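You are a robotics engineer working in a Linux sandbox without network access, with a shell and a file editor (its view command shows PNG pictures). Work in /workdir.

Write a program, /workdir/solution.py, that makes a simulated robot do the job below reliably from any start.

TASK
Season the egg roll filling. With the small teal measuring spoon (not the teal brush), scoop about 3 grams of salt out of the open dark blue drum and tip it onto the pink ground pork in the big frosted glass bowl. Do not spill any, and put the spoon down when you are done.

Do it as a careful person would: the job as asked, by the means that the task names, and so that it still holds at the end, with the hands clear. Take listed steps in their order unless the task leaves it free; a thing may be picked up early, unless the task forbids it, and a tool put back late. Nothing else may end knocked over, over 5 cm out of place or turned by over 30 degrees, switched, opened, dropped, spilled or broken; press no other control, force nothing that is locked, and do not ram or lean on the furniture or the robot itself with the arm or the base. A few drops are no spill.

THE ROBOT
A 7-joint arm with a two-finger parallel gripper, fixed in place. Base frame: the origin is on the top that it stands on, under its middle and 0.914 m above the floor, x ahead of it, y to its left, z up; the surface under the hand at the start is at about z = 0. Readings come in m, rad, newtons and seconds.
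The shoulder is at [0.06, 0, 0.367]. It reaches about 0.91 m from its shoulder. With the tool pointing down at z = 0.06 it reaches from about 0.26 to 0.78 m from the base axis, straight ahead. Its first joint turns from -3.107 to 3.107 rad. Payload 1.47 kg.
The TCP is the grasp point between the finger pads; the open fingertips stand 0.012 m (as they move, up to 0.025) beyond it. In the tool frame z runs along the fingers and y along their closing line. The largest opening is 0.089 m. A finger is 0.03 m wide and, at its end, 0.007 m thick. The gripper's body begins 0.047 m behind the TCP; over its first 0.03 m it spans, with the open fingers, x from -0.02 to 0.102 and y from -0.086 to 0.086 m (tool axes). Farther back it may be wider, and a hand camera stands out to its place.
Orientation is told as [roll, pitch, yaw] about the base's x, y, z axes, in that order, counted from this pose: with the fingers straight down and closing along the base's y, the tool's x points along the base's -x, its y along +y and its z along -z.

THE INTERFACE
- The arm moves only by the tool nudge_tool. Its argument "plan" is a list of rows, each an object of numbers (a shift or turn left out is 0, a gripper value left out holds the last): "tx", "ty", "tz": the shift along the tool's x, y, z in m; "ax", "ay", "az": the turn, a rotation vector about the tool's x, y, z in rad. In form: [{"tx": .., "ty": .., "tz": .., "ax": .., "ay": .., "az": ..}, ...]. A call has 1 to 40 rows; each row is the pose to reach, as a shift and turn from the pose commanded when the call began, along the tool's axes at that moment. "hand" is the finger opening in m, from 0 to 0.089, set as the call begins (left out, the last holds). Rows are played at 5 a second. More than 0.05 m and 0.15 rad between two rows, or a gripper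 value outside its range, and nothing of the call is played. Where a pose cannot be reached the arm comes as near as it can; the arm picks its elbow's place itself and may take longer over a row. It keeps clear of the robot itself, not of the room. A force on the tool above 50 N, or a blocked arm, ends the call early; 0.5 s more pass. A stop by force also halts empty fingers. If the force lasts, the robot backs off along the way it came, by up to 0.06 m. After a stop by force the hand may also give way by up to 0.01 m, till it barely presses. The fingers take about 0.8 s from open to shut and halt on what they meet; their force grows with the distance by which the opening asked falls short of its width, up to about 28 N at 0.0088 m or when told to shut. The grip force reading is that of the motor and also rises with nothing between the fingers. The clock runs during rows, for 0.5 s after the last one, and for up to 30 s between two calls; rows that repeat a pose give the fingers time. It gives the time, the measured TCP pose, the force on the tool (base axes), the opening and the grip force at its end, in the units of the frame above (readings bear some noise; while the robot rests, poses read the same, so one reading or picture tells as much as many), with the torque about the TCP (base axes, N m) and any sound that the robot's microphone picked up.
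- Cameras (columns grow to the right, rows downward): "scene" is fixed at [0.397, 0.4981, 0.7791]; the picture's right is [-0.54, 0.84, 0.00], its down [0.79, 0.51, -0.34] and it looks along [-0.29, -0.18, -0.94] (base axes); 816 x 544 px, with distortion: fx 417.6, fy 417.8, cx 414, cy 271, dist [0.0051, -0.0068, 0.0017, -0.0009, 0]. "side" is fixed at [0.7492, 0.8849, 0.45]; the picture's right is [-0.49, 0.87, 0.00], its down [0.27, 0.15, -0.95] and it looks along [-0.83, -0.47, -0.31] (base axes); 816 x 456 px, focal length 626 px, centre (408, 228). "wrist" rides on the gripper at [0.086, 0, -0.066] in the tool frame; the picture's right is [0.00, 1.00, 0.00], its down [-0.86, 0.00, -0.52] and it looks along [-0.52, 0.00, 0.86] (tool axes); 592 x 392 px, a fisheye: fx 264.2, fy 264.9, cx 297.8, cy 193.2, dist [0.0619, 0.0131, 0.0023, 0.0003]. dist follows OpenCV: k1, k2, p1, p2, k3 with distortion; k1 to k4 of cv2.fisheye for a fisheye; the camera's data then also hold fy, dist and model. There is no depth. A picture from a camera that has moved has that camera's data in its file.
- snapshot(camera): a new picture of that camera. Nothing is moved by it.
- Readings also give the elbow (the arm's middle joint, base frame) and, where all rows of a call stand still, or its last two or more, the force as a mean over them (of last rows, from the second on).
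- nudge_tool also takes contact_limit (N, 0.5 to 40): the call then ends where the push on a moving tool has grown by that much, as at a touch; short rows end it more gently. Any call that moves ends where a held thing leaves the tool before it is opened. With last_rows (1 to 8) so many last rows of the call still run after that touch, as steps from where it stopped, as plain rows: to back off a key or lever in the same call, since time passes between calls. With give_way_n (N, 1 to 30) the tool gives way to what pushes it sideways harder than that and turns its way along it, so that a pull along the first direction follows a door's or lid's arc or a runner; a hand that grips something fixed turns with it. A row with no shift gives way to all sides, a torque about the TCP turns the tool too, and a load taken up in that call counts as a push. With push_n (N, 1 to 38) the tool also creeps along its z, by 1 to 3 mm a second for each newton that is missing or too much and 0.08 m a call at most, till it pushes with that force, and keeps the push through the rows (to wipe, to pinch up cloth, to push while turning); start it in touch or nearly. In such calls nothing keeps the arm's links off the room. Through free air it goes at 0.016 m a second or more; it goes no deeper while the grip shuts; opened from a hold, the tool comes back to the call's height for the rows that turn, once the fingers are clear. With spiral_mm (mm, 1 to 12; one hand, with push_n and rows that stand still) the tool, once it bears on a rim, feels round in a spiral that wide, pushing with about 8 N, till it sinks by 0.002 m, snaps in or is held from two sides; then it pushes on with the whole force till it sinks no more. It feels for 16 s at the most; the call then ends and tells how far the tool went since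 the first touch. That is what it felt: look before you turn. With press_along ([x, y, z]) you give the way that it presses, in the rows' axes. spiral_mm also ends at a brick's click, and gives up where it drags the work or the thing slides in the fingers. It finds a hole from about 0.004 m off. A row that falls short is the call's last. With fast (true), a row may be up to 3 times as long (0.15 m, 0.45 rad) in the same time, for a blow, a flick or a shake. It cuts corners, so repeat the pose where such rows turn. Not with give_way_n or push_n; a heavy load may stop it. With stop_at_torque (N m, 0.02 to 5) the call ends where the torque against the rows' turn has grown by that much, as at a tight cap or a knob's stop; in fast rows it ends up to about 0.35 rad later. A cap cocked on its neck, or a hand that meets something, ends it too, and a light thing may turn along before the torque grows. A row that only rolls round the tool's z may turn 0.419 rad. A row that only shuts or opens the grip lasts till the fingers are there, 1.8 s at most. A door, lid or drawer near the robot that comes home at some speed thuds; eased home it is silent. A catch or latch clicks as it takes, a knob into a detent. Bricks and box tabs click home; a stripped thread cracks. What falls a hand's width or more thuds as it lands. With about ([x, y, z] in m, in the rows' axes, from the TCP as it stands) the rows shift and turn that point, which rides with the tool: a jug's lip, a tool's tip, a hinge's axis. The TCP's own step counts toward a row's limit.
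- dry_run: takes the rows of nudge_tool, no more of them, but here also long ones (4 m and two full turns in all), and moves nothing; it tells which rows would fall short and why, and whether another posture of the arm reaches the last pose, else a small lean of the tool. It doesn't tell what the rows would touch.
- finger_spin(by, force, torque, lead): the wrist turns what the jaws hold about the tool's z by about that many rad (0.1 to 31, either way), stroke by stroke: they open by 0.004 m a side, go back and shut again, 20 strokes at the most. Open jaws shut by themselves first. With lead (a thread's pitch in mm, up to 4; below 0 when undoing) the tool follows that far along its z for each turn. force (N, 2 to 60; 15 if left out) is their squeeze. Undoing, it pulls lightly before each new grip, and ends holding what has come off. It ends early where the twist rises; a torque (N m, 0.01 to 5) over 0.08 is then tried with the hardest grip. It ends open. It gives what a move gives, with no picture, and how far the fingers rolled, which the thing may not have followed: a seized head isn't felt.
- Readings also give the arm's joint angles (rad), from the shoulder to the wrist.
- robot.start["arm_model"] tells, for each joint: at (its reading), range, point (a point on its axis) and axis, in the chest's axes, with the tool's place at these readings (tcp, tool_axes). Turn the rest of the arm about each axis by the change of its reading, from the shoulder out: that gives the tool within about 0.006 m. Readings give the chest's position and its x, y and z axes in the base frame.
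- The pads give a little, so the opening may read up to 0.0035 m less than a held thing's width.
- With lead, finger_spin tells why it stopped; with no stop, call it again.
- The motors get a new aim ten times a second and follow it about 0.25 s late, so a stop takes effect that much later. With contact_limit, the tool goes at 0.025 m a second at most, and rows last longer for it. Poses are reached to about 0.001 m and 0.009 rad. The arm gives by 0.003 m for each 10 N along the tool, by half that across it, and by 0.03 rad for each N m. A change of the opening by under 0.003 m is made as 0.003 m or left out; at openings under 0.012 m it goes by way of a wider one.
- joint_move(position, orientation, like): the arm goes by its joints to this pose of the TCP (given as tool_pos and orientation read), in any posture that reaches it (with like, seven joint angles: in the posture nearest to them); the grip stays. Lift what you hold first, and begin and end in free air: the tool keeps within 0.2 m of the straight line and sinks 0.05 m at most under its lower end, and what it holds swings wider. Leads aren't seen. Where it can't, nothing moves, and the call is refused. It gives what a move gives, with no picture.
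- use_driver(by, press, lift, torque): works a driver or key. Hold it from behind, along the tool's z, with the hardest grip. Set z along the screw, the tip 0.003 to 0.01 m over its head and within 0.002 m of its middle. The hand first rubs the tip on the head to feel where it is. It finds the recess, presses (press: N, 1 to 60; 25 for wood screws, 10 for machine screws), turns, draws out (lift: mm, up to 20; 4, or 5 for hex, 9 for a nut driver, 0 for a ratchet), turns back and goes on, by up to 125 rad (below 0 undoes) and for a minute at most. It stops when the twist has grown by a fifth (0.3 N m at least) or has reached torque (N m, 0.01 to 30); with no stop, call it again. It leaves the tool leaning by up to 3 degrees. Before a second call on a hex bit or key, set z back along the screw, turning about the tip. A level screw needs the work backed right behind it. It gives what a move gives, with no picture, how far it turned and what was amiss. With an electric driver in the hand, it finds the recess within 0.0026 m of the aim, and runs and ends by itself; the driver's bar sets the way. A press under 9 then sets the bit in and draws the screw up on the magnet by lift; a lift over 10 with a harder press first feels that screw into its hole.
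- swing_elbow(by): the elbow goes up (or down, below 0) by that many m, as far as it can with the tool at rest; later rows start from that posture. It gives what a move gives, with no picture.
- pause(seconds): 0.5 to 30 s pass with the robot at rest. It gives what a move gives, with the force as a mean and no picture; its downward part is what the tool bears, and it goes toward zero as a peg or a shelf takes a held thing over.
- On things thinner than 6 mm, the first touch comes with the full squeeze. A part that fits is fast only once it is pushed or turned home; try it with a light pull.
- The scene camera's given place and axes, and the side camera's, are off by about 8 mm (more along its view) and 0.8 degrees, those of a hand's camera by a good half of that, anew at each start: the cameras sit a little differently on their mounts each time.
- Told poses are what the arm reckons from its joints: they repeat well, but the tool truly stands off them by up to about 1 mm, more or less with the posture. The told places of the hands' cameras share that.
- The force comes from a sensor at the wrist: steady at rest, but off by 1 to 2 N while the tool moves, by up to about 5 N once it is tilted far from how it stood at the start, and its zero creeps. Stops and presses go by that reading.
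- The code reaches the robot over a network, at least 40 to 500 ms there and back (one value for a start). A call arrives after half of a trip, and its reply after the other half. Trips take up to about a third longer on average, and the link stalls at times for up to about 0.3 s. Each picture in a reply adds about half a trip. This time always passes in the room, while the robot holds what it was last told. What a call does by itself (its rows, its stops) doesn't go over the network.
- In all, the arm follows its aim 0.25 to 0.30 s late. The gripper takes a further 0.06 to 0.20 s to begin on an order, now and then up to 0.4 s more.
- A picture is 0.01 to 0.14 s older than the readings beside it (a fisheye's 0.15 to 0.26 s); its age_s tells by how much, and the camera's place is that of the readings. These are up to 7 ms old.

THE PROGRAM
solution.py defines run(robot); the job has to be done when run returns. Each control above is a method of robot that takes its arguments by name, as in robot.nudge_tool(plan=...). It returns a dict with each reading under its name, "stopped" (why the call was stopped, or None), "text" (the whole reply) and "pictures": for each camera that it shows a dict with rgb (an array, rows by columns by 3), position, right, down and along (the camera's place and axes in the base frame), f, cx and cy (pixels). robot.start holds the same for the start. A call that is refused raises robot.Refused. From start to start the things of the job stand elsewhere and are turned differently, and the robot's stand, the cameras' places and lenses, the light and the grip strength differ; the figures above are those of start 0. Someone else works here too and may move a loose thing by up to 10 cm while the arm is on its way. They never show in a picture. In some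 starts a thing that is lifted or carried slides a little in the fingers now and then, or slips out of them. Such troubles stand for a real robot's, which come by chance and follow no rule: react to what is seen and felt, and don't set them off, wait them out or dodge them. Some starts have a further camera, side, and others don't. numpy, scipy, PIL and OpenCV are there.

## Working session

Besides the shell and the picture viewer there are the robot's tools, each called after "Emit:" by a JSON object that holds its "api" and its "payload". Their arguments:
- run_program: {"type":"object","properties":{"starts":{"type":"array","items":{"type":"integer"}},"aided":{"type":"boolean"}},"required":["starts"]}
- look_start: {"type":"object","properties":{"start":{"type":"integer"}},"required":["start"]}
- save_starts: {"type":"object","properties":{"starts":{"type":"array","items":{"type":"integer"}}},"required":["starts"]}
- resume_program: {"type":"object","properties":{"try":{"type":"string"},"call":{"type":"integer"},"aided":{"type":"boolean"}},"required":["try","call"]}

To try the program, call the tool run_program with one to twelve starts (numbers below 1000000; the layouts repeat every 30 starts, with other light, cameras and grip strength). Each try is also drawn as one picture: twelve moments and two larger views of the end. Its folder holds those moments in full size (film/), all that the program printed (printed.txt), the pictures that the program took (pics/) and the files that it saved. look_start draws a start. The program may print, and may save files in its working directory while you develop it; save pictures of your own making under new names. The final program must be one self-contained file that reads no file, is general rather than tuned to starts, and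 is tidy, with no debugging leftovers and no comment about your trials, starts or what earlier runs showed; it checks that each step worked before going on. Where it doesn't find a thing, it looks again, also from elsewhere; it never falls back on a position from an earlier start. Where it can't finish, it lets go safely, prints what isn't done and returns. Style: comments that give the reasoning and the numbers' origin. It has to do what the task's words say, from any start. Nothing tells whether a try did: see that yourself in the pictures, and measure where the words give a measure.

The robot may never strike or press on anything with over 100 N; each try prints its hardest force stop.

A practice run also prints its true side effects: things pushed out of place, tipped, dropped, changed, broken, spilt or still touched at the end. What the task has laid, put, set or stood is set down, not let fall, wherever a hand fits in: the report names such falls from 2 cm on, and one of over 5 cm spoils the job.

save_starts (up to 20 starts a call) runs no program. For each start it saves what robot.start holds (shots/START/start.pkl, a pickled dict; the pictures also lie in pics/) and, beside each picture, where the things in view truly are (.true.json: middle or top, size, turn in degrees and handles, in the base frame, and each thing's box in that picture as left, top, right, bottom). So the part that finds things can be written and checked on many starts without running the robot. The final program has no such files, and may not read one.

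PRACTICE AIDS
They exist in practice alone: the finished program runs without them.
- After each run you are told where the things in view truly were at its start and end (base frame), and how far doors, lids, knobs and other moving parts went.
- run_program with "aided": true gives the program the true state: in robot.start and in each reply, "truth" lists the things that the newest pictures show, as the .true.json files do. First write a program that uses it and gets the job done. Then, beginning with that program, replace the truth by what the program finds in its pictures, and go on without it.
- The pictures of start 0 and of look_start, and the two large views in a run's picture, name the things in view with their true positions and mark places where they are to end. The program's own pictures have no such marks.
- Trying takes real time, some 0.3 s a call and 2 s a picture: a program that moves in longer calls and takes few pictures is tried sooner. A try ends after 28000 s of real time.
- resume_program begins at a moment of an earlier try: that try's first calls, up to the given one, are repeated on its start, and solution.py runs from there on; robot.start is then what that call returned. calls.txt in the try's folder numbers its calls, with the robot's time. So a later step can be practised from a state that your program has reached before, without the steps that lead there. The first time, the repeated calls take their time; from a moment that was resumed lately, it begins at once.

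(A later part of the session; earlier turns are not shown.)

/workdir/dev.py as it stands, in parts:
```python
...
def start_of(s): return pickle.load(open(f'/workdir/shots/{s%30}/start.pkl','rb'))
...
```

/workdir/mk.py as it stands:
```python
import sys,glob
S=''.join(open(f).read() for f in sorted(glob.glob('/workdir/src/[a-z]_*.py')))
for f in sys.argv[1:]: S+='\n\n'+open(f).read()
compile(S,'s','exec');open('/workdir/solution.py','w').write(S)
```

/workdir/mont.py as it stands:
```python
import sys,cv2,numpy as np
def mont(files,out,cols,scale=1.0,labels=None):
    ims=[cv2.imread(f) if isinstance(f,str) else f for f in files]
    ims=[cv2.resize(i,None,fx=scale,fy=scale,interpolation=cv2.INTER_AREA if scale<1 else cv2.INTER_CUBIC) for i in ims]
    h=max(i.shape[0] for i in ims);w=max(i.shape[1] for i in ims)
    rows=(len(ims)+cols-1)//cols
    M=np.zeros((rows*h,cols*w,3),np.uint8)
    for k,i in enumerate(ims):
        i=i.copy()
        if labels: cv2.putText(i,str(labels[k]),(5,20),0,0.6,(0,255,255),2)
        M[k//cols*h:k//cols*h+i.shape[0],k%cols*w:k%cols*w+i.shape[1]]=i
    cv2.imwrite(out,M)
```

View /workdir/v/a.png

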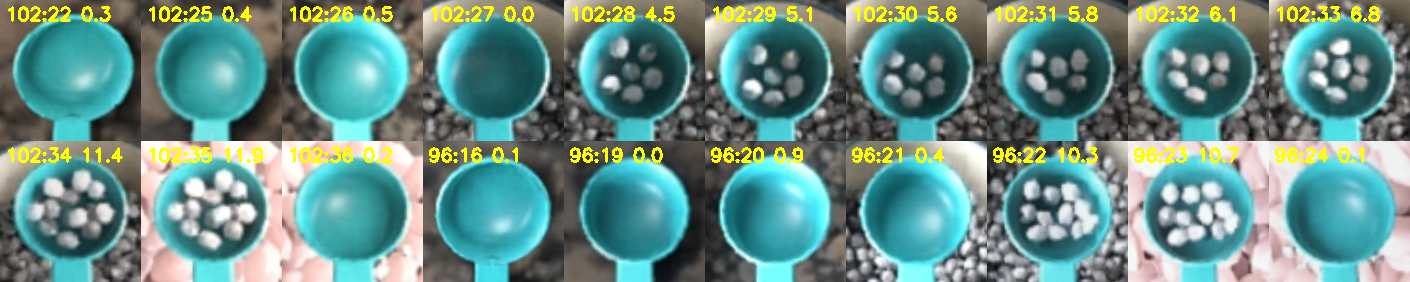

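View /workdir/runs/032_start102/film.png

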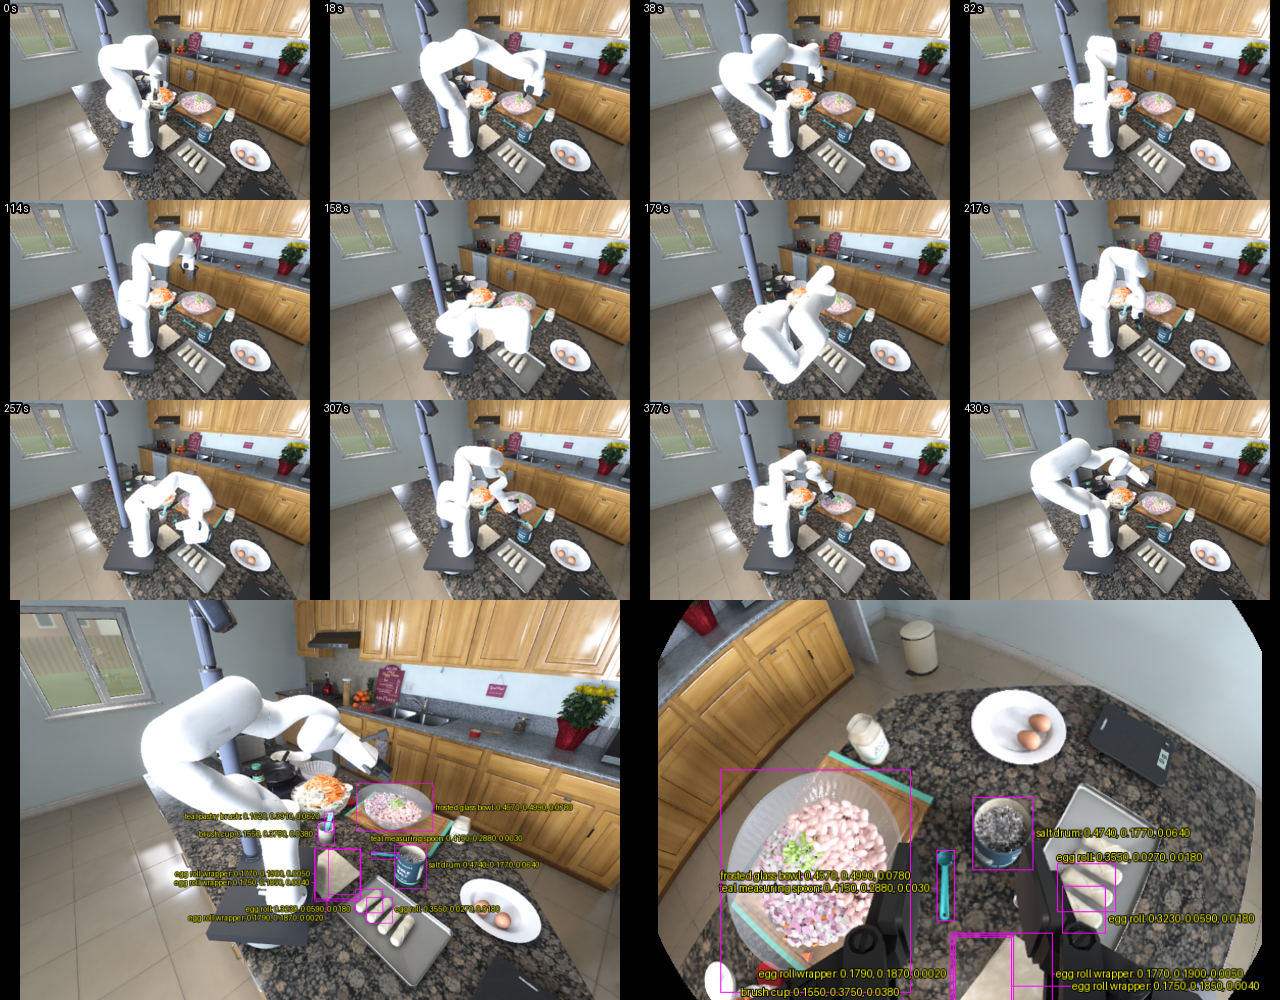

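Emit:
{"api": "run_program", "payload": {"starts": [103,104,105,106,107,108,109,110]}}

```text
start 103: the program ran to its end; ended at 440 s after 201 calls; force stops 0; side effects: none; picture: runs/033_start103/film.png
truly, at the start (base frame, m): teal measuring spoon middle [0.293, 0.392, 0.003], turned 121.0 degrees; salt drum middle [0.474, 0.177, 0.064], turned -45.0 degrees; frosted glass bowl middle [0.457, 0.499, 0.078], turned -45.0 degrees; teal pastry brush middle [0.162, 0.391, 0.062], turned 64.0 degrees; egg roll middle [0.323, 0.059, 0.018], turned 42.0 degrees; brush cup middle [0.155, 0.375, 0.038], turned -45.0 degrees; egg roll middle [0.355, 0.027, 0.018], turned 45.0 degrees; egg roll wrapper middle [0.177, 0.19, 0.005], its own corners [[0.049, 0.201, 0.003], [0.163, 0.065, 0.005], [0.301, 0.179, 0.005], [0.186, 0.315, 0.004]], 100% lying open; egg roll wrapper middle [0.179, 0.187, 0.002], its own corners [[0.051, 0.182, 0.002], [0.181, 0.061, 0.001], [0.303, 0.191, 0.002], [0.173, 0.312, 0.002]], 100% lying open; egg roll wrapper middle [0.175, 0.185, 0.004], its own corners [[0.048, 0.176, 0.004], [0.182, 0.059, 0.004], [0.3, 0.193, 0.004], [0.165, 0.31, 0.004]], 100% lying open; egg roll wrapper middle [0.174, 0.19, 0.003], its own corners [[0.046, 0.197, 0.002], [0.165, 0.064, 0.002], [0.298, 0.183, 0.003], [0.179, 0.316, 0.002]], 100% lying open; egg roll wrapper middle [0.175, 0.188, 0.001], its own corners [[0.047, 0.19, 0.001], [0.171, 0.061, 0.001], [0.3, 0.185, 0.001], [0.176, 0.313, 0.001]], 100% lying open; cutting board middle [0.503, 0.535, 0.008], turned -36.0 degrees; egg roll middle [0.387, -0.005, 0.018], turned 48.0 degrees
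truly, at the end (base frame, m): teal measuring spoon middle [0.388, 0.28, 0.003], turned 151.0 degrees; salt drum middle [0.474, 0.177, 0.064], turned -45.0 degrees; frosted glass bowl middle [0.457, 0.499, 0.078], turned -45.0 degrees; teal pastry brush middle [0.162, 0.391, 0.062], turned 64.0 degrees; brush cup middle [0.155, 0.375, 0.038], turned -45.0 degrees; egg roll wrapper middle [0.177, 0.19, 0.005], its own corners [[0.049, 0.201, 0.003], [0.163, 0.065, 0.005], [0.301, 0.179, 0.005], [0.186, 0.315, 0.004]], 100% lying open; egg roll wrapper middle [0.175, 0.185, 0.004], its own corners [[0.048, 0.176, 0.004], [0.182, 0.059, 0.004], [0.3, 0.193, 0.004], [0.165, 0.31, 0.004]], 100% lying open; egg roll wrapper middle [0.174, 0.19, 0.003], its own corners [[0.046, 0.197, 0.002], [0.165, 0.064, 0.002], [0.298, 0.183, 0.003], [0.179, 0.316, 0.002]], 100% lying open; egg roll wrapper middle [0.179, 0.187, 0.002], its own corners [[0.051, 0.182, 0.002], [0.181, 0.061, 0.001], [0.303, 0.191, 0.002], [0.173, 0.312, 0.002]], 100% lying open; egg roll wrapper middle [0.175, 0.188, 0.001], its own corners [[0.047, 0.19, 0.001], [0.171, 0.061, 0.001], [0.3, 0.185, 0.001], [0.176, 0.313, 0.001]], 100% lying open; egg roll middle [0.323, 0.059, 0.018], turned 42.0 degrees; cornstarch lid middle [-0.034, 0.383, 0.148], turned -45.0 degrees
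59 surve ; 80 begin ; 80 begin ; 88 begin 0.29 sw [0.31,0.32]; 101 touch -2; 104 slide ; 112 find_ [0.309, 0.32]; 112 begin ; 119 begin 0.23 sw [0.03,0.0,-0.61,0.0]; 138 pick True; 149 begin 0.36 tr [0.27,0.32]; 162 put_d ; 167 find_ [0.271, 0.321]; 176 begin 0.18 sw [0.08,0.0,0.79,0.0]; 196 pick True; 221 begin 0.34 sw [5.5,0.96]; 222 check 4; stroke 0.0040 0.23; stroke 0.0057 0.24; stroke 0.0077 1.31; stroke 0.0085 1.72; stroke 0.0090 1.67; stroke 0.0099 1.67; stroke 0.0111 1.96; stroke 0.0114 2.54; stroke 0.0116 3.45; 334 begin 0.31 tr ; 348 turn_ True; 355 begin 0.37 tr [5.5,0.96]; stroke 0.0114 0.79; stroke 0.0125 1.68; stroke 0.0131 2.80; 399 begin 0.31 tr ; bowl [0.461 0.429 0.18 ] 2.89; 415 turn_ True; 419 begin -0.12 tr [0.43,0.25]; 433 put_d ; 438 find_ [0.431, 0.254]; About 2.8 g of salt are on the pork, and the spoon is put down.

start 104: the program ran to its end; ended at 525 s after 195 calls; force stops 0; side effects: none; picture: runs/033_start104/film.png
truly, at the start (base frame, m): teal measuring spoon middle [0.688, -0.136, 0.003], turned 137.0 degrees; salt drum middle [0.863, -0.212, 0.064], turned -45.0 degrees; frosted glass bowl middle [0.846, 0.111, 0.078], turned -45.0 degrees; cornstarch lid middle [0.355, -0.006, 0.148], turned -45.0 degrees; cornstarch canister middle [0.355, -0.006, 0.076], turned -45.0 degrees; teal pastry brush middle [0.551, 0.002, 0.062], turned 64.0 degrees; oyster sauce cap middle [0.229, 0.125, 0.29], turned 67.0 degrees; brush cup middle [0.544, -0.014, 0.038], turned -45.0 degrees; egg roll wrapper middle [0.566, -0.198, 0.005], its own corners [[0.438, -0.188, 0.003], [0.553, -0.324, 0.005], [0.69, -0.21, 0.005], [0.575, -0.073, 0.004]], 100% lying open; egg roll wrapper middle [0.563, -0.198, 0.003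], its own corners [[0.435, -0.192, 0.002], [0.554, -0.324, 0.002], [0.687, -0.206, 0.003], [0.568, -0.073, 0.002]], 100% lying open; egg roll wrapper middle [0.564, -0.204, 0.004], its own corners [[0.438, -0.213, 0.004], [0.571, -0.33, 0.004], [0.689, -0.196, 0.004], [0.554, -0.079, 0.004]], 100% lying open; egg roll wrapper middle [0.564, -0.201, 0.001], its own corners [[0.436, -0.199, 0.001], [0.56, -0.327, 0.001], [0.689, -0.204, 0.001], [0.565, -0.076, 0.001]], 100% lying open; egg roll wrapper middle [0.568, -0.202, 0.002], its own corners [[0.44, -0.206, 0.002], [0.57, -0.328, 0.001], [0.693, -0.198, 0.002], [0.562, -0.076, 0.002]], 100% lying open; oyster sauce bottle middle [0.229, 0.125, 0.147], turned 67.0 degrees
truly, at the end (base frame, m): teal measuring spoon middle [0.723, -0.058, 0.003], turned -151.0 degrees; salt drum middle [0.863, -0.212, 0.064], turned -45.0 degrees; frosted glass bowl middle [0.846, 0.111, 0.078], turned -45.0 degrees; teal pastry brush middle [0.551, 0.002, 0.062], turned 64.0 degrees; cornstarch lid middle [0.355, -0.006, 0.148], turned -45.0 degrees; brush cup middle [0.544, -0.014, 0.038], turned -45.0 degrees; egg roll wrapper middle [0.566, -0.198, 0.005], its own corners [[0.438, -0.188, 0.003], [0.553, -0.324, 0.005], [0.69, -0.21, 0.005], [0.575, -0.073, 0.004]], 100% lying open; egg roll wrapper middle [0.564, -0.204, 0.004], its own corners [[0.438, -0.213, 0.004], [0.571, -0.33, 0.004], [0.689, -0.196, 0.004], [0.554, -0.079, 0.004]], 100% lying open; egg roll wrapper middle [0.563, -0.198, 0.003], its own corners [[0.435, -0.192, 0.002], [0.554, -0.324, 0.002], [0.687, -0.206, 0.003], [0.568, -0.073, 0.002]], 100% lying open; egg roll wrapper middle [0.568, -0.202, 0.002], its own corners [[0.44, -0.206, 0.002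], [0.57, -0.328, 0.001], [0.693, -0.198, 0.002], [0.562, -0.076, 0.002]], 100% lying open; egg roll wrapper middle [0.564, -0.201, 0.001], its own corners [[0.436, -0.199, 0.001], [0.56, -0.327, 0.001], [0.689, -0.204, 0.001], [0.565, -0.076, 0.001]], 100% lying open; egg roll middle [0.712, -0.33, 0.018], turned 42.0 degrees
104 surve ; 130 begin ; 138 begin 0.43 sw [0.05,3.14,0.0,0.0]; 163 pick True; 180 begin 0.75 sw [0.7,-0.04]; 194 put_d ; 201 find_ [0.702, -0.04]; 211 begin 0.43 sw [0.08,0.0,1.05,0.0]; 235 pick True; 249 begin -0.03 sw [6.02,0.66]; stroke 0.0040 1.52; stroke 0.0046 1.66; stroke 0.0055 1.67; stroke 0.0067 1.63; stroke 0.0082 1.97; stroke 0.0085 2.31; stroke 0.0087 2.24; stroke 0.0092 2.56; stroke 0.0094 3.60; 372 begin 0.06 tr ; 389 turn_ True; 400 begin -0.15 sw [6.02,0.66]; stroke 0.0091 0.02; stroke 0.0110 0.09; stroke 0.0131 0.60; stroke 0.0143 1.48; stroke 0.0150 2.91; 475 begin 0.34 tr ; bowl [0.848 0.041 0.179] 2.88; 494 turn_ True; 500 begin 0.05 tr [0.77,-0.03]; 516 put_d ; 522 find_ [0.767, -0.036]; About 2.9 g of salt are on the pork, and the spoon is put down.

start 105: the program ran to its end; ended at 267 s after 127 calls; force stops 0; side effects: none; picture: runs/033_start105/film.png
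truly, at the start (base frame, m): teal measuring spoon middle [0.128, 0.515, 0.003], turned 172.0 degrees; salt drum middle [0.26, 0.46, 0.064], turned 0.0 degrees; frosted glass bowl middle [0.02, 0.676, 0.078], turned 0.0 degrees; teal pastry brush middle [-0.112, 0.391, 0.062], turned 109.0 degrees; big fluted bowl middle [-0.297, 0.511, 0.054], turned 0.0 degrees; cornstarch lid middle [-0.245, 0.247, 0.148], turned 0.0 degrees; brush cup middle [-0.105, 0.375, 0.038], turned 0.0 degrees; carrot piece middle [-0.149, 0.597, 0.02], turned 100.0 degrees; carrot piece middle [-0.136, 0.624, 0.023], turned 20.0 degrees; oyster sauce cap middle [-0.426, 0.25, 0.29], turned 112.0 degrees; cornstarch canister middle [-0.245, 0.247, 0.076], turned 0.0 degrees; garlic powder lid middle [-0.24, 0.665, 0.008], turned 0.0 degrees; oyster sauce bottle middle [-0.426, 0.25, 0.147], turned 112.0 degrees; onion piece middle [-0.072, 0.668, 0.022], turned 30.0 degrees; egg roll wrapper middle [0.041, 0.26, 0.005], its own corners [[-0.057, 0.177, 0.003], [0.12, 0.161, 0.005], [0.136, 0.339, 0.005], [-0.041, 0.355, 0.004]], 100% lying open; egg roll wrapper middle [0.038, 0.258, 0.003], its own corners [[-0.056, 0.172, 0.002], [0.121, 0.162, 0.002], [0.132, 0.34, 0.003], [-0.046, 0.35, 0.002]], 100% lying open
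truly, at the end (base frame, m): teal measuring spoon middle [0.117, 0.457, 0.003], turned -60.0 degrees; salt drum middle [0.26, 0.46, 0.064], turned 0.0 degrees; frosted glass bowl middle [0.02, 0.676, 0.078], turned 0.0 degrees; teal pastry brush middle [-0.112, 0.391, 0.062], turned 109.0 degrees; brush cup middle [-0.105, 0.375, 0.038], turned 0.0 degrees; egg roll wrapper middle [0.041, 0.26, 0.005], its own corners [[-0.057, 0.177, 0.003], [0.12, 0.161, 0.005], [0.136, 0.339, 0.005], [-0.041, 0.355, 0.004]], 100% lying open; egg roll wrapper middle [0.043, 0.255, 0.004], its own corners [[-0.04, 0.158, 0.004], [0.137, 0.17, 0.004], [0.126, 0.348, 0.004], [-0.052, 0.336, 0.004]], 100% lying open; egg roll wrapper middle [0.038, 0.258, 0.003], its own corners [[-0.056, 0.172, 0.002], [0.121, 0.162, 0.002], [0.132, 0.34, 0.003], [-0.046, 0.35, 0.002]], 100% lying open; egg roll wrapper middle [0.044, 0.259, 0.002], its own corners [[-0.043, 0.165, 0.002], [0.135, 0.171, 0.001], [0.13, 0.349, 0.002], [-0.048, 0.343, 0.002]], 100% lying open; egg roll middle [0.237, 0.27, 0.018], turned 87.0 degrees; cornstarch lid middle [-0.245, 0.247, 0.148], turned 0.0 degrees
[1 nudge_tool z0.285 stopped in row 2: the arm was blocked (arm near th ] 1 survey!; Mishap: the arm was stopped: stopped in row 2: the arm was blocked (arm near the robot's body); the commanded pose is now the measured one.
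[2 nudge_tool z0.289 stopped in row 2: the arm was blocked (arm near th ] [7 joint_move z0.408 the arm was blocked (arm near the robot's body); t ] 77 surve ; 94 begin ; 94 begin ; 103 begin 0.04 sw [0.18,0.43]; 122 slide ; 130 find_ [0.177, 0.44]; 140 begin 0.21 sw [0.08,0.0,0.79,0.0]; 161 pick True; 178 begin 0.36 sw [2.09,0.96]; 191 check 9; stroke 0.0040 0.83; stroke 0.0051 2.67; 216 check 6; stroke 0.0053 2.76; 221 begin 0.32 tr ; bowl [0.068 0.628 0.18 ] 2.84; 239 turn_ True; 244 begin -0.05 tr [0.09,0.5]; 254 touch 2; 259 put_d ; 265 find_ [0.094, 0.501]; About 2.8 g of salt are on the pork, and the spoon is put down.

start 106: the program ran to its end; ended at 281 s after 128 calls; force stops 0; side effects: none; picture: runs/033_start106/film.png
truly, at the start (base frame, m): teal measuring spoon middle [0.033, 0.457, 0.003], turned 89.0 degrees; salt drum middle [0.26, 0.46, 0.064], turned 0.0 degrees; frosted glass bowl middle [0.02, 0.676, 0.078], turned 0.0 degrees; egg roll middle [0.282, 0.27, 0.018], turned 90.0 degrees; egg roll middle [0.237, 0.27, 0.018], turned 87.0 degrees; egg roll middle [0.327, 0.27, 0.018], turned 93.0 degrees; egg roll middle [0.372, 0.27, 0.018], turned 96.0 degrees; steel tray middle [0.33, 0.27, 0.009], turned 0.0 degrees; egg roll wrapper middle [0.041, 0.26, 0.005], its own corners [[-0.057, 0.177, 0.003], [0.12, 0.161, 0.005], [0.136, 0.339, 0.005], [-0.041, 0.355, 0.004]], 100% lying open; egg roll wrapper middle [0.043, 0.255, 0.004], its own corners [[-0.04, 0.158, 0.004], [0.137, 0.17, 0.004], [0.126, 0.348, 0.004], [-0.052, 0.336, 0.004]], 100% lying open; egg roll wrapper middle [0.044, 0.259, 0.002], its own corners [[-0.043, 0.165, 0.002], [0.135, 0.171, 0.001], [0.13, 0.349, 0.002], [-0.048, 0.343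, 0.002]], 100% lying open; egg roll wrapper middle [0.038, 0.258, 0.003], its own corners [[-0.056, 0.172, 0.002], [0.121, 0.162, 0.002], [0.132, 0.34, 0.003], [-0.046, 0.35, 0.002]], 100% lying open; egg roll wrapper middle [0.041, 0.257, 0.001], its own corners [[-0.051, 0.168, 0.001], [0.128, 0.164, 0.001], [0.132, 0.343, 0.001], [-0.047, 0.346, 0.001]], 100% lying open; egg middle [0.502, 0.527, 0.025], turned -11.0 degrees
truly, at the end (base frame, m): teal measuring spoon middle [0.321, 0.664, 0.003], turned -60.0 degrees; salt drum middle [0.26, 0.46, 0.064], turned 0.0 degrees; frosted glass bowl middle [0.02, 0.676, 0.078], turned 0.0 degrees; garlic powder jar middle [0.285, 0.815, 0.056], turned 15.0 degrees; egg middle [0.502, 0.527, 0.025], turned -11.0 degrees
59 surve ; 81 begin ; 96 begin 0.11 sw [0.03,0.0,-0.35,0.0]; 116 pick True; 131 begin 0.20 tr [0.3,0.59]; 144 put_d ; 149 find_ [0.294, 0.595]; 156 begin 0.43 sw [0.08,0.0,0.79,0.0]; 176 pick True; 184 begin 0.38 tr [2.88,0.96]; stroke 0.0040 1.61; stroke 0.0046 2.64; stroke 0.0048 2.63; stroke 0.0053 3.22; 238 begin 0.30 tr ; bowl [0.071 0.635 0.178] 3.23; 256 turn_ True; 261 begin -0.05 tr [0.3,0.71]; 274 put_d ; 279 find_ [0.296, 0.709]; About 3.2 g of salt are on the pork, and the spoon is put down.

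start 107: the program ran to its end; ended at 336 s after 156 calls; force stops 0; side effects: none; picture: runs/033_start107/film.png
truly, at the start (base frame, m): teal measuring spoon middle [0.336, 0.306, 0.003], turned 74.0 degrees; salt drum middle [0.474, 0.177, 0.064], turned -45.0 degrees; frosted glass bowl middle [0.457, 0.499, 0.078], turned -45.0 degrees; teal pastry brush middle [0.163, 0.391, 0.062], turned 64.0 degrees; cornstarch lid middle [-0.034, 0.383, 0.148], turned -45.0 degrees; big fluted bowl middle [0.116, 0.607, 0.054], turned -45.0 degrees; brush cup middle [0.156, 0.375, 0.038], turned -45.0 degrees; carrot piece middle [0.31, 0.572, 0.023], turned -25.0 degrees; cornstarch canister middle [-0.034, 0.383, 0.076], turned -45.0 degrees; oyster sauce cap middle [-0.16, 0.513, 0.29], turned 67.0 degrees; garlic powder lid middle [0.265, 0.675, 0.008], turned -45.0 degrees; onion piece middle [0.386, 0.559, 0.022], turned -15.0 degrees; oyster sauce bottle middle [-0.16, 0.513, 0.147], turned 67.0 degrees; egg roll wrapper middle [0.177, 0.19, 0.005], its own corners [[0.049, 0.201, 0.003], [0.163, 0.065, 0.005], [0.301, 0.179, 0.005], [0.186, 0.315, 0.004]], 100% lying open; egg roll wrapper middle [0.174, 0.19, 0.003], its own corners [[0.046, 0.197, 0.002], [0.165, 0.064, 0.002], [0.298, 0.183, 0.003], [0.179, 0.316, 0.002]], 100% lying open; egg roll wrapper middle [0.175, 0.185, 0.004], its own corners [[0.049, 0.176, 0.004], [0.182, 0.059, 0.004], [0.3, 0.193, 0.004], [0.165, 0.31, 0.004]], 100% lying open
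truly, at the end (base frame, m): teal measuring spoon middle [0.344, 0.326, 0.003], turned -171.0 degrees; salt drum middle [0.474, 0.177, 0.064], turned -45.0 degrees; frosted glass bowl middle [0.457, 0.499, 0.078], turned -45.0 degrees; teal pastry brush middle [0.163, 0.391, 0.062], turned 64.0 degrees; cornstarch lid middle [-0.034, 0.383, 0.148], turned -45.0 degrees; brush cup middle [0.156, 0.375, 0.038], turned -45.0 degrees; egg roll wrapper middle [0.177, 0.19, 0.005], its own corners [[0.049, 0.201, 0.003], [0.163, 0.065, 0.005], [0.301, 0.179, 0.005], [0.186, 0.315, 0.004]], 100% lying open; egg roll wrapper middle [0.174, 0.19, 0.003], its own corners [[0.046, 0.197, 0.002], [0.165, 0.064, 0.002], [0.298, 0.183, 0.003], [0.179, 0.316, 0.002]], 100% lying open; egg roll wrapper middle [0.175, 0.185, 0.004], its own corners [[0.049, 0.176, 0.004], [0.182, 0.059, 0.004], [0.3, 0.193, 0.004], [0.165, 0.31, 0.004]], 100% lying open; egg roll wrapper middle [0.179, 0.187, 0.002], its own corners [[0.051, 0.182, 0.002], [0.181, 0.061, 0.001], [0.304, 0.191, 0.002], [0.173, 0.312, 0.002]], 100% lying open
67 surve ; 90 begin ; 97 begin 0.31 sw [0.05,0.0,-0.35,0.0]; 118 pick True; 130 begin 0.61 sw [0.26,0.36]; 144 put_d ; 149 find_ [0.265, 0.359]; 160 begin 0.27 sw [0.08,0.0,0.79,0.0]; 180 pick True; 202 begin 0.13 tr [1.05,0.96]; stroke 0.0040 0.52; stroke 0.0052 0.56; stroke 0.0068 0.80; stroke 0.0085 1.33; stroke 0.0092 1.99; stroke 0.0096 2.24; stroke 0.0101 2.98; 292 begin 0.25 tr ; bowl [0.456 0.432 0.18 ] 3.03; 309 turn_ True; 314 begin -0.06 tr [0.39,0.33]; 328 put_d ; 334 find_ [0.394, 0.334]; About 3.0 g of salt are on the pork, and the spoon is put down.

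start 108: the program ran to its end; ended at 917 s after 534 calls; force stops 0; side effects: none; picture: runs/033_start108/film.png
truly, at the start (base frame, m): teal measuring spoon middle [0.298, 0.339, 0.003], turned -62.0 degrees; salt drum middle [0.474, 0.177, 0.064], turned -45.0 degrees; frosted glass bowl middle [0.457, 0.499, 0.078], turned -45.0 degrees; teal pastry brush middle [0.162, 0.391, 0.062], turned 64.0 degrees; brush cup middle [0.155, 0.375, 0.038], turned -45.0 degrees; cornstarch lid middle [-0.034, 0.383, 0.148], turned -45.0 degrees; egg roll wrapper middle [0.177, 0.19, 0.005], its own corners [[0.049, 0.201, 0.003], [0.163, 0.065, 0.005], [0.301, 0.179, 0.005], [0.186, 0.315, 0.004]], 100% lying open; egg roll wrapper middle [0.174, 0.19, 0.003], its own corners [[0.046, 0.197, 0.002], [0.165, 0.064, 0.002], [0.298, 0.183, 0.003], [0.179, 0.316, 0.002]], 100% lying open; egg roll wrapper middle [0.175, 0.185, 0.004], its own corners [[0.048, 0.176, 0.004], [0.182, 0.059, 0.004], [0.3, 0.193, 0.004], [0.165, 0.31, 0.004]], 100% lying open; egg roll wrapper middle [0.179, 0.187, 0.002], its own corners [[0.051, 0.182, 0.002], [0.181, 0.061, 0.001], [0.303, 0.191, 0.002], [0.173, 0.312, 0.002]], 100% lying open; egg roll wrapper middle [0.175, 0.188, 0.001], its own corners [[0.047, 0.19, 0.001], [0.171, 0.061, 0.001], [0.3, 0.185, 0.001], [0.176, 0.313, 0.001]], 100% lying open; cornstarch canister middle [-0.034, 0.383, 0.076], turned -45.0 degrees; carrot piece middle [0.281, 0.563, 0.02], turned 55.0 degrees; carrot piece middle [0.31, 0.573, 0.023], turned -25.0 degrees; big fluted bowl middle [0.116, 0.607, 0.054], turned -45.0 degrees; oyster sauce cap middle [-0.16, 0.513, 0.29], turned 67.0 degrees
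truly, at the end (base frame, m): teal measuring spoon middle [0.298, 0.339, 0.003], turned -62.0 degrees; salt drum middle [0.482, 0.174, 0.064], turned -39.0 degrees; frosted glass bowl middle [0.457, 0.499, 0.078], turned -45.0 degrees; teal pastry brush middle [0.162, 0.391, 0.062], turned 64.0 degrees; brush cup middle [0.155, 0.375, 0.038], turned -45.0 degrees; cornstarch lid middle [-0.034, 0.383, 0.148], turned -45.0 degrees; egg roll wrapper middle [0.177, 0.19, 0.005], its own corners [[0.049, 0.201, 0.003], [0.163, 0.065, 0.005], [0.301, 0.179, 0.005], [0.186, 0.315, 0.004]], 100% lying open; egg roll wrapper middle [0.175, 0.185, 0.004], its own corners [[0.048, 0.176, 0.004], [0.182, 0.059, 0.004], [0.3, 0.193, 0.004], [0.165, 0.31, 0.004]], 100% lying open; egg roll wrapper middle [0.174, 0.19, 0.003], its own corners [[0.046, 0.197, 0.002], [0.165, 0.064, 0.002], [0.298, 0.183, 0.003], [0.179, 0.316, 0.002]], 100% lying open; egg roll wrapper middle [0.179, 0.187, 0.002], its own corners [[0.051, 0.182, 0.002], [0.181, 0.061, 0.001], [0.303, 0.191, 0.002], [0.173, 0.312, 0.002]], 100% lying open; egg roll wrapper middle [0.175, 0.188, 0.001], its own corners [[0.047, 0.19, 0.001], [0.171, 0.061, 0.001], [0.3, 0.185, 0.001], [0.176, 0.313, 0.001]], 100% lying open
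63 surve ; 90 begin 0.17 sw [0.08,0.0,0.79,0.0]; 104 touch 12; 104 pick False; 111 find_ [0.277, 0.381]; 117 begin 0.11 sw [0.08,0.0,0.79,0.0]; 131 touch 22; 131 pick False; 139 find_ [0.277, 0.381]; 144 begin 0.11 sw [0.08,0.0,0.79,0.0]; 159 touch 22; 159 pick False; 167 find_ [0.277, 0.381]; 172 begin 0.11 sw [0.08,0.0,0.79,0.0]; 187 touch 23; 187 pick False; 194 find_ [0.278, 0.381]; 200 begin 0.11 sw [0.08,0.0,0.79,0.0]; 214 touch 11; 214 pick False; 221 find_ [0.277, 0.381]; 227 begin 0.11 sw [0.08,0.0,0.79,0.0]; 241 touch 22; 241 pick False; 249 find_ [0.277, 0.381]; 254 begin 0.10 sw [0.08,0.0,0.79,0.0]; 268 touch 22; 268 pick False; 276 find_ [0.277, 0.381]; 282 begin 0.11 sw [0.08,0.0,0.79,0.0]; 296 touch 12; 296 pick False; 303 find_ [0.277, 0.381]; Mishap: could not get hold of the spoon.
371 surve ; 401 begin 0.17 sw [0.08,0.0,0.79,0.0]; 415 touch 23; 415 pick False; 422 find_ [0.277, 0.381]; 428 begin 0.17 sw [0.08,0.0,0.79,0.0]; 441 touch 11; 441 pick False; 449 find_ [0.277, 0.381]; 454 begin 0.16 sw [0.08,0.0,0.79,0.0]; 469 touch 22; 469 pick False; 476 find_ [0.277, 0.381]; 482 begin 0.16 sw [0.08,0.0,0.79,0.0]; 495 touch 11; 495 pick False; 503 find_ [0.278, 0.381]; 509 begin 0.17 sw [0.08,0.0,0.79,0.0]; 522 touch 11; 522 pick False; 530 find_ [0.277, 0.381]; 536 begin 0.17 sw [0.08,0.0,0.79,0.0]; 550 touch 11; 550 pick False; 558 find_ [0.277, 0.381]; 564 begin 0.17 sw [0.08,0.0,0.79,0.0]; 578 touch 22; 578 pick False; 586 find_ [0.277, 0.381]; 592 begin 0.16 sw [0.08,0.0,0.79,0.0]; 607 touch 21; 607 pick False; 614 find_ [0.277, 0.381]; Mishap: could not get hold of the spoon.
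679 surve ; 705 begin 0.17 sw [0.08,0.0,0.79,0.0]; 719 touch 11; 719 pick False; 727 find_ [0.277, 0.381]; 732 begin 0.17 sw [0.08,0.0,0.79,0.0]; 746 touch 12; 746 pick False; 753 find_ [0.277, 0.381]; 759 begin 0.17 sw [0.08,0.0,0.79,0.0]; 772 touch 12; 772 pick False; 780 find_ [0.277, 0.381]; 785 begin 0.17 sw [0.08,0.0,0.79,0.0]; 800 touch 24; 800 pick False; 807 find_ [0.277, 0.381]; 812 begin 0.17 sw [0.08,0.0,0.79,0.0]; 826 touch 11; 826 pick False; 834 find_ [0.278, 0.381]; 839 begin 0.17 sw [0.08,0.0,0.79,0.0]; 853 touch 22; 853 pick False; 861 find_ [0.277, 0.381]; 866 begin 0.17 sw [0.08,0.0,0.79,0.0]; 880 touch 22; 880 pick False; 888 find_ [0.277, 0.381]; 893 begin 0.17 sw [0.08,0.0,0.79,0.0]; 908 touch 23; 908 pick False; 915 find_ [0.278, 0.381]; Mishap: could not get hold of the spoon.
Not done: no salt has been put on the pork.

start 109: the program ran to its end; ended at 426 s after 203 calls; force stops 0; side effects: none; picture: runs/033_start109/film.png
truly, at the start (base frame, m): teal measuring spoon middle [0.056, 0.424, 0.003], turned 88.0 degrees; salt drum middle [0.26, 0.46, 0.064], turned 0.0 degrees; frosted glass bowl middle [0.02, 0.676, 0.078], turned 0.0 degrees; teal pastry brush middle [-0.112, 0.391, 0.062], turned 109.0 degrees; brush cup middle [-0.105, 0.375, 0.038], turned 0.0 degrees; cornstarch lid middle [-0.245, 0.247, 0.148], turned 0.0 degrees; egg roll wrapper middle [0.041, 0.26, 0.005], its own corners [[-0.057, 0.177, 0.003], [0.12, 0.161, 0.005], [0.136, 0.339, 0.005], [-0.041, 0.355, 0.004]], 100% lying open; egg roll wrapper middle [0.038, 0.258, 0.003], its own corners [[-0.056, 0.172, 0.002], [0.121, 0.162, 0.002], [0.132, 0.34, 0.003], [-0.046, 0.35, 0.002]], 100% lying open; cornstarch canister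 middle [-0.245, 0.247, 0.076], turned 0.0 degrees; egg roll wrapper middle [0.043, 0.255, 0.004], its own corners [[-0.04, 0.158, 0.004], [0.137, 0.17, 0.004], [0.126, 0.348, 0.004], [-0.052, 0.336, 0.004]], 100% lying open; egg roll wrapper middle [0.044, 0.259, 0.002], its own corners [[-0.043, 0.165, 0.002], [0.135, 0.171, 0.001], [0.13, 0.349, 0.002], [-0.048, 0.343, 0.002]], 100% lying open; egg roll wrapper middle [0.041, 0.257, 0.001], its own corners [[-0.051, 0.168, 0.001], [0.128, 0.164, 0.001], [0.132, 0.343, 0.001], [-0.047, 0.346, 0.001]], 100% lying open; carrot piece middle [-0.149, 0.597, 0.02], turned 100.0 degrees; carrot piece middle [-0.136, 0.624, 0.023], turned 20.0 degrees; big fluted bowl middle [-0.297, 0.511, 0.054], turned 0.0 degrees; oyster sauce cap middle [-0.426, 0.25, 0.29], turned 112.0 degrees
truly, at the end (base frame, m): teal measuring spoon middle [0.096, 0.464, 0.003], turned -60.0 degrees; salt drum middle [0.26, 0.46, 0.064], turned 0.0 degrees; frosted glass bowl middle [0.02, 0.676, 0.078], turned 0.0 degrees; teal pastry brush middle [-0.112, 0.391, 0.062], turned 109.0 degrees; brush cup middle [-0.105, 0.375, 0.038], turned 0.0 degrees; egg roll wrapper middle [0.041, 0.26, 0.005], its own corners [[-0.057, 0.177, 0.003], [0.12, 0.161, 0.005], [0.136, 0.339, 0.005], [-0.041, 0.355, 0.004]], 100% lying open; egg roll wrapper middle [0.043, 0.255, 0.004], its own corners [[-0.04, 0.158, 0.004], [0.137, 0.17, 0.004], [0.126, 0.348, 0.004], [-0.052, 0.336, 0.004]], 100% lying open; egg roll wrapper middle [0.038, 0.258, 0.003], its own corners [[-0.056, 0.172, 0.002], [0.121, 0.162, 0.002], [0.132, 0.34, 0.003], [-0.046, 0.35, 0.002]], 100% lying open; egg roll wrapper middle [0.044, 0.259, 0.002], its own corners [[-0.043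, 0.165, 0.002], [0.135, 0.171, 0.001], [0.13, 0.349, 0.002], [-0.048, 0.343, 0.002]], 100% lying open; egg roll wrapper middle [0.041, 0.257, 0.001], its own corners [[-0.051, 0.168, 0.001], [0.128, 0.164, 0.001], [0.132, 0.343, 0.001], [-0.047, 0.346, 0.001]], 100% lying open; cornstarch lid middle [-0.245, 0.247, 0.148], turned 0.0 degrees; egg roll middle [0.237, 0.27, 0.018], turned 87.0 degrees
70 surve ; 89 begin ; 101 begin 0.32 sw [0.03,3.14,0.35,0.0]; 123 pick True; 140 begin 0.37 tr [0.34,0.57]; 153 put_d ; 159 find_ [0.337, 0.565]; [161 nudge_tool z0.399 None arm can: row 7 (row 7: the arm is stretched; short by 0.011 m and 0.0 rad)
joint] 161 begin!; Mishap: the arm fell short of its way.
[162 nudge_tool z0.401 None arm can: row 1 (row 1: the arm is stretched; short by 0.009 m and 0.0 rad)
joint] 227 surve ; 253 begin 0.43 sw [0.08,0.0,0.79,0.0]; 274 pick True; 283 begin 0.38 tr [2.88,0.96]; stroke 0.0040 3.37; 301 begin 0.31 tr ; 316 turn_ True; 325 begin 0.37 tr [2.36,0.96]; stroke 0.0038 0.24; stroke 0.0055 1.43; stroke 0.0062 1.95; stroke 0.0066 3.07; 380 begin 0.30 tr ; bowl [0.074 0.63  0.179] 3.21; 399 turn_ True; 403 begin 0.09 tr [0.07,0.51]; 418 put_d ; 423 find_ [0.074, 0.506]; About 3.1 g of salt are on the pork, and the spoon is put down.

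start 110: the program ran to its end; ended at 391 s after 172 calls; force stops 0; side effects: none; picture: runs/033_start110/film.png
truly, at the start (base frame, m): teal measuring spoon middle [0.35, 0.352, 0.003], turned 160.0 degrees; salt drum middle [0.474, 0.177, 0.064], turned -45.0 degrees; frosted glass bowl middle [0.457, 0.499, 0.078], turned -45.0 degrees; egg roll middle [0.419, -0.036, 0.018], turned 51.0 degrees; egg roll middle [0.387, -0.005, 0.018], turned 48.0 degrees; egg roll middle [0.355, 0.027, 0.018], turned 45.0 degrees; steel tray middle [0.389, -0.007, 0.009], turned -45.0 degrees; egg roll middle [0.323, 0.059, 0.018], turned 42.0 degrees; egg middle [0.692, 0.054, 0.025], turned -56.0 degrees; egg middle [0.735, 0.013, 0.025], turned -88.0 degrees; white plate middle [0.745, 0.059, 0.012], turned -45.0 degrees; kitchen scale middle [0.651, -0.226, 0.009], turned -45.0 degrees
truly, at the end (base frame, m): teal measuring spoon middle [0.302, 0.284, 0.003], turned -70.0 degrees; salt drum middle [0.474, 0.177, 0.064], turned -45.0 degrees; frosted glass bowl middle [0.457, 0.499, 0.078], turned -45.0 degrees; teal pastry brush middle [0.162, 0.391, 0.062], turned 64.0 degrees; brush cup middle [0.155, 0.375, 0.038], turned -45.0 degrees; egg roll wrapper middle [0.177, 0.19, 0.005], its own corners [[0.049, 0.201, 0.003], [0.163, 0.065, 0.005], [0.301, 0.179, 0.005], [0.186, 0.315, 0.004]], 100% lying open; egg roll wrapper middle [0.175, 0.185, 0.004], its own corners [[0.048, 0.176, 0.004], [0.182, 0.059, 0.004], [0.3, 0.193, 0.004], [0.165, 0.31, 0.004]], 100% lying open; egg roll wrapper middle [0.179, 0.187, 0.002], its own corners [[0.051, 0.182, 0.002], [0.181, 0.061, 0.001], [0.303, 0.191, 0.002], [0.173, 0.312, 0.002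]], 100% lying open; egg roll middle [0.323, 0.059, 0.018], turned 42.0 degrees
64 surve ; 86 begin ; 86 begin ; 94 begin 0.04 sw [0.36,0.3]; 112 slide ; 120 find_ [0.361, 0.306]; 120 begin ; 129 begin 0.32 sw [0.07,0.0,0.35,0.0]; 150 pick True; 154 begin 0.63 tr [0.41,0.26]; 168 put_d ; 173 find_ [0.412, 0.257]; 183 begin 0.27 sw [0.08,0.0,0.79,0.0]; 204 pick True; 224 begin 0.38 sw [2.09,0.96]; 225 check 5; stroke 0.0040 2.44; stroke 0.0042 3.56; 254 begin 0.31 tr ; 270 turn_ True; 277 begin 0.38 tr [1.83,0.96]; stroke 0.0039 0.30; stroke 0.0056 0.70; stroke 0.0067 1.50; stroke 0.0074 2.33; stroke 0.0076 2.61; 346 begin 0.31 tr ; bowl [0.463 0.432 0.179] 2.77; 365 turn_ True; 370 begin 0.01 tr [0.29,0.33]; 383 put_d ; 388 find_ [0.287, 0.331]; About 2.6 g of salt are on the pork, and the spoon is put down.
```

```bash
cd /workdir
ls runs/033_start108/film runs/033_start105/film; python - <<'E'
from mont import mont
import glob
F=sorted(glob.glob('runs/033_start108/film/*'))
mont(F[3:9]+sorted(glob.glob('runs/033_start105/film/*'))[:2]+['runs/033_start105/pics/000_scene.png'],'v/a.png',3,0.62,[f[-12:] for f in F[3:9]]+['105']*3)
E
```

```text
runs/033_start105/film:
00_0s.png
01_16s.png
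02_29s.png
03_52s.png
04_69s.png
05_101s.png
06_116s.png
07_140s.png
08_158s.png
09_200s.png
10_231s.png
11_267s.png

runs/033_start108/film:
00_0s.png
01_23s.png
02_90s.png
03_120s.png
04_170s.png
05_214s.png
06_298s.png
07_369s.png
08_518s.png
09_640s.png
10_836s.png
11_917s.png
```

View /workdir/v/a.png

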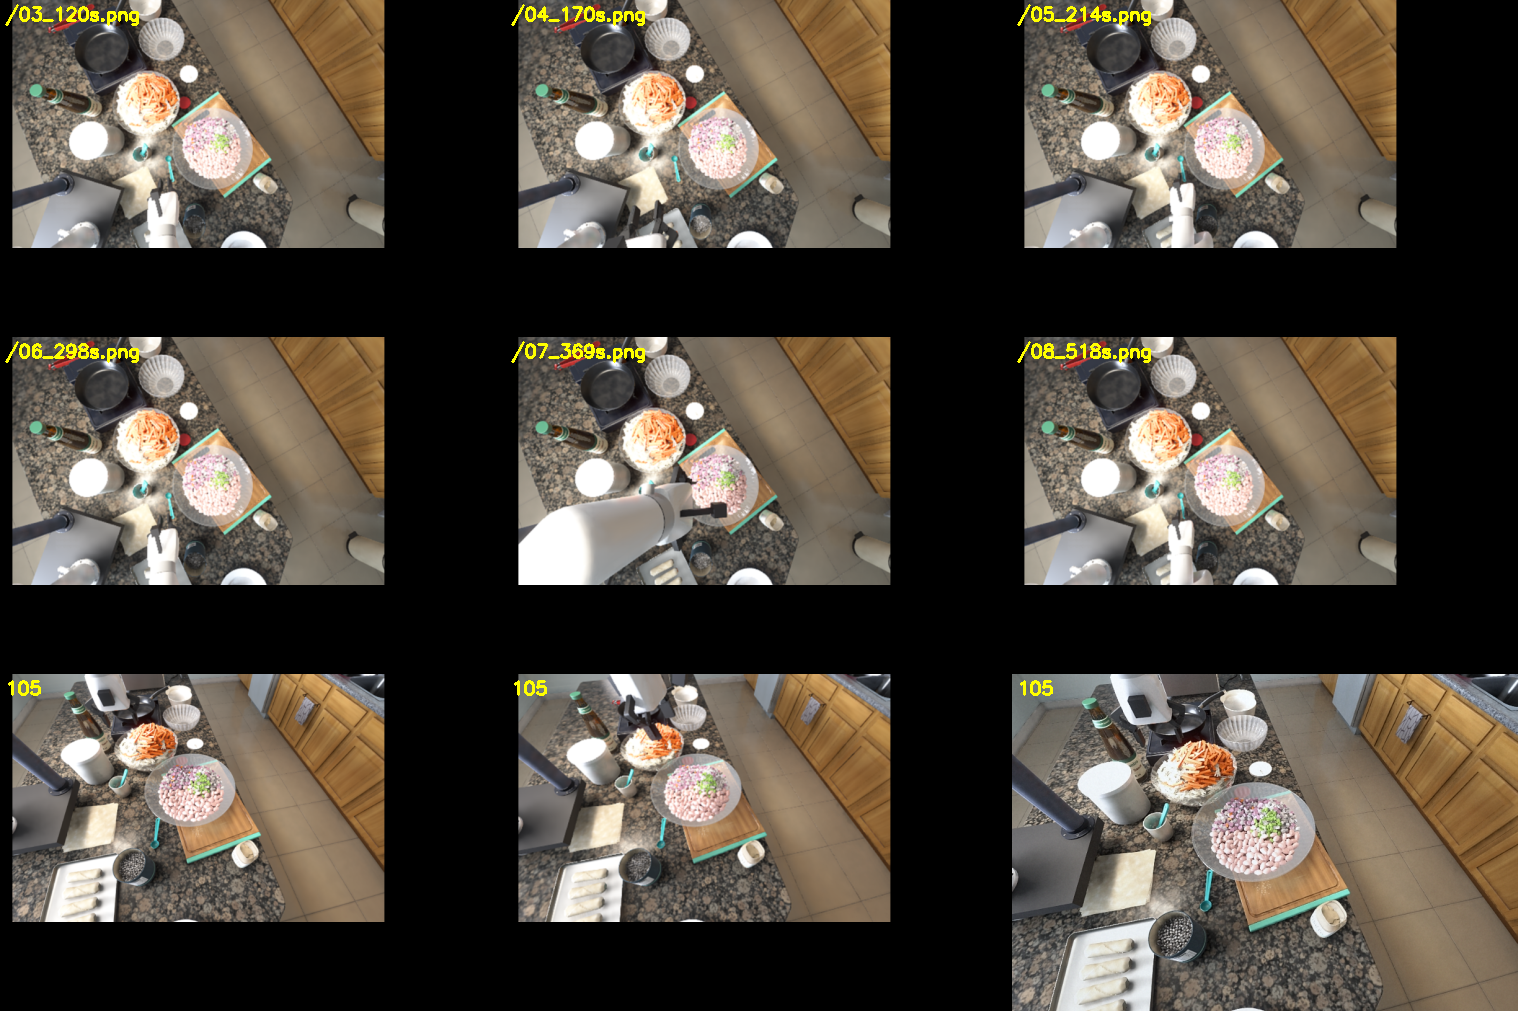

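```bash
cd /workdir && sed -n 40,56p runs/033_start108/calls.txt | tr '\n' ';'; cat > x.py <<'E'
def run(robot):
    print(robot.start['text'][:900])
    robot.snapshot(camera='scene')
    try: robot.snapshot(camera='side')
    except Exception: pass
E
python mk.py x.py; python - <<'E'
from dev import *
for s in range(30):
    st=start_of(s);print(s,np.round(st['tool_pos'],2),np.round(st['joint angles'],1),np.round(st['elbow'],2))
E
```

```text
40 62.8 s snapshot;41 83.7 s nudge_tool;42 84.6 s nudge_tool;43 88.2 s joint_move;44 88.4 s dry_run;45 90.5 s nudge_tool;46 91.6 s pause;47 91.8 s snapshot;48 94.0 s nudge_tool;49 98.9 s nudge_tool;50 100.0 s pause;51 100.2 s snapshot;52 101.2 s nudge_tool;53 103.6 s nudge_tool;54 106.1 s nudge_tool;55 108.2 s nudge_tool;56 109.4 s pause;0 [0.14 0.35 0.34] [ 1.2 -0.4  0.1  2.4  0.   1.1 -1.8] [ 0.03 -0.06  0.66]
1 [0.13 0.42 0.31] [ 1.3 -0.1  0.1  2.2  0.   1.  -1.7] [0.06 0.02 0.66]
2 [-0.05  0.39  0.27] [ 1.7 -0.1  0.1  2.4  0.   0.9 -1.3] [0.05 0.01 0.66]
3 [0.32 0.37 0.31] [ 0.8 -0.   0.1  2.1  0.   1.  -2.2] [0.08 0.04 0.66]
4 [0.31 0.32 0.37] [ 0.8 -0.2  0.1  2.2  0.   1.2 -2.3] [ 0.05 -0.01  0.66]
5 [0.22 0.32 0.27] [ 1.  -0.3  0.1  2.5  0.   0.9 -2.1] [ 0.03 -0.03  0.66]
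6 [0.15 0.46 0.34] [ 1.3  0.   0.1  2.   0.   1.1 -1.8] [0.07 0.05 0.66]
7 [0.08 0.51 0.3 ] [ 1.4  0.2  0.1  1.9 -0.   1.  -1.6] [0.07 0.1  0.65]
8 [0.11 0.51 0.33] [ 1.4  0.1  0.1  1.9 -0.   1.1 -1.7] [0.07 0.09 0.65]
9 [-0.15  0.34  0.31] [ 2.5 -0.2 -0.3  2.3 -0.1  1.  -0.9] [0.08 0.   0.66]
10 [-0.03  0.52  0.35] [ 1.7  0.2  0.1  1.7 -0.   1.2 -1.4] [0.05 0.11 0.65]
11 [0.18 0.49 0.38] [ 1.2  0.1  0.1  1.8 -0.   1.3 -1.8] [0.08 0.08 0.65]
12 [0.15 0.45 0.28] [ 1.3  0.   0.1  2.2  0.   1.  -1.8] [0.07 0.05 0.66]
13 [0.4  0.13 0.38] [ 1.3 -0.6 -0.7  2.3 -0.4  1.3 -2.4] [ 0.06 -0.13  0.63]
14 [0.41 0.14 0.38] [ 1.3 -0.5 -0.8  2.2 -0.4  1.3 -2.4] [ 0.07 -0.12  0.64]
15 [0.12 0.34 0.3 ] [ 1.3 -0.4  0.1  2.5  0.   1.  -1.8] [ 0.04 -0.06  0.66]
16 [-0.08  0.39  0.33] [ 1.8 -0.2  0.1  2.2  0.   1.1 -1.2] [ 0.05 -0.01  0.66]
17 [0.07 0.38 0.37] [ 1.4 -0.3  0.1  2.2  0.   1.2 -1.6] [ 0.05 -0.04  0.66]
18 [0.46 0.06 0.28] [ 1.5 -0.6 -1.2  2.3 -0.6  1.1 -2.5] [ 0.1  -0.15  0.62]
19 [0.1  0.42 0.34] [ 1.4 -0.2  0.1  2.2  0.   1.1 -1.7] [0.06 0.   0.66]
20 [0.35 0.38 0.3 ] [ 0.8  0.1  0.1  2.  -0.   1.  -2.2] [0.1  0.06 0.66]
21 [0.36 0.15 0.32] [ 1.1 -0.5 -0.6  2.5 -0.3  1.1 -2.4] [ 0.03 -0.11  0.64]
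22 [-0.11  0.39  0.31] [ 1.9 -0.1  0.1  2.2  0.   1.1 -1.2] [0.05 0.01 0.66]
23 [ 0.24 -0.38  0.3 ] [-1.2 -0.1  0.1  2.3  0.   1.   2. ] [ 0.07 -0.02  0.66]
24 [0.27 0.29 0.33] [ 0.8 -0.4  0.1  2.4  0.1  1.1 -2.3] [ 0.01 -0.04  0.66]
25 [0.35 0.38 0.37] [ 0.8  0.   0.1  1.9 -0.   1.2 -2.2] [0.1  0.05 0.66]
26 [0.41 0.22 0.36] [ 1.  -0.2 -0.4  2.2 -0.1  1.2 -2.5] [ 0.06 -0.03  0.66]
27 [0.18 0.43 0.34] [ 1.2 -0.1  0.1  2.1  0.   1.1 -1.9] [0.07 0.03 0.66]
28 [0.28 0.29 0.35] [ 0.8 -0.4  0.1  2.4  0.1  1.2 -2.3] [ 0.01 -0.04  0.66]
29 [0.34 0.12 0.37] [ 1.  -0.7 -0.4  2.4 -0.3  1.3 -2.4] [-0.   -0.14  0.62]
```

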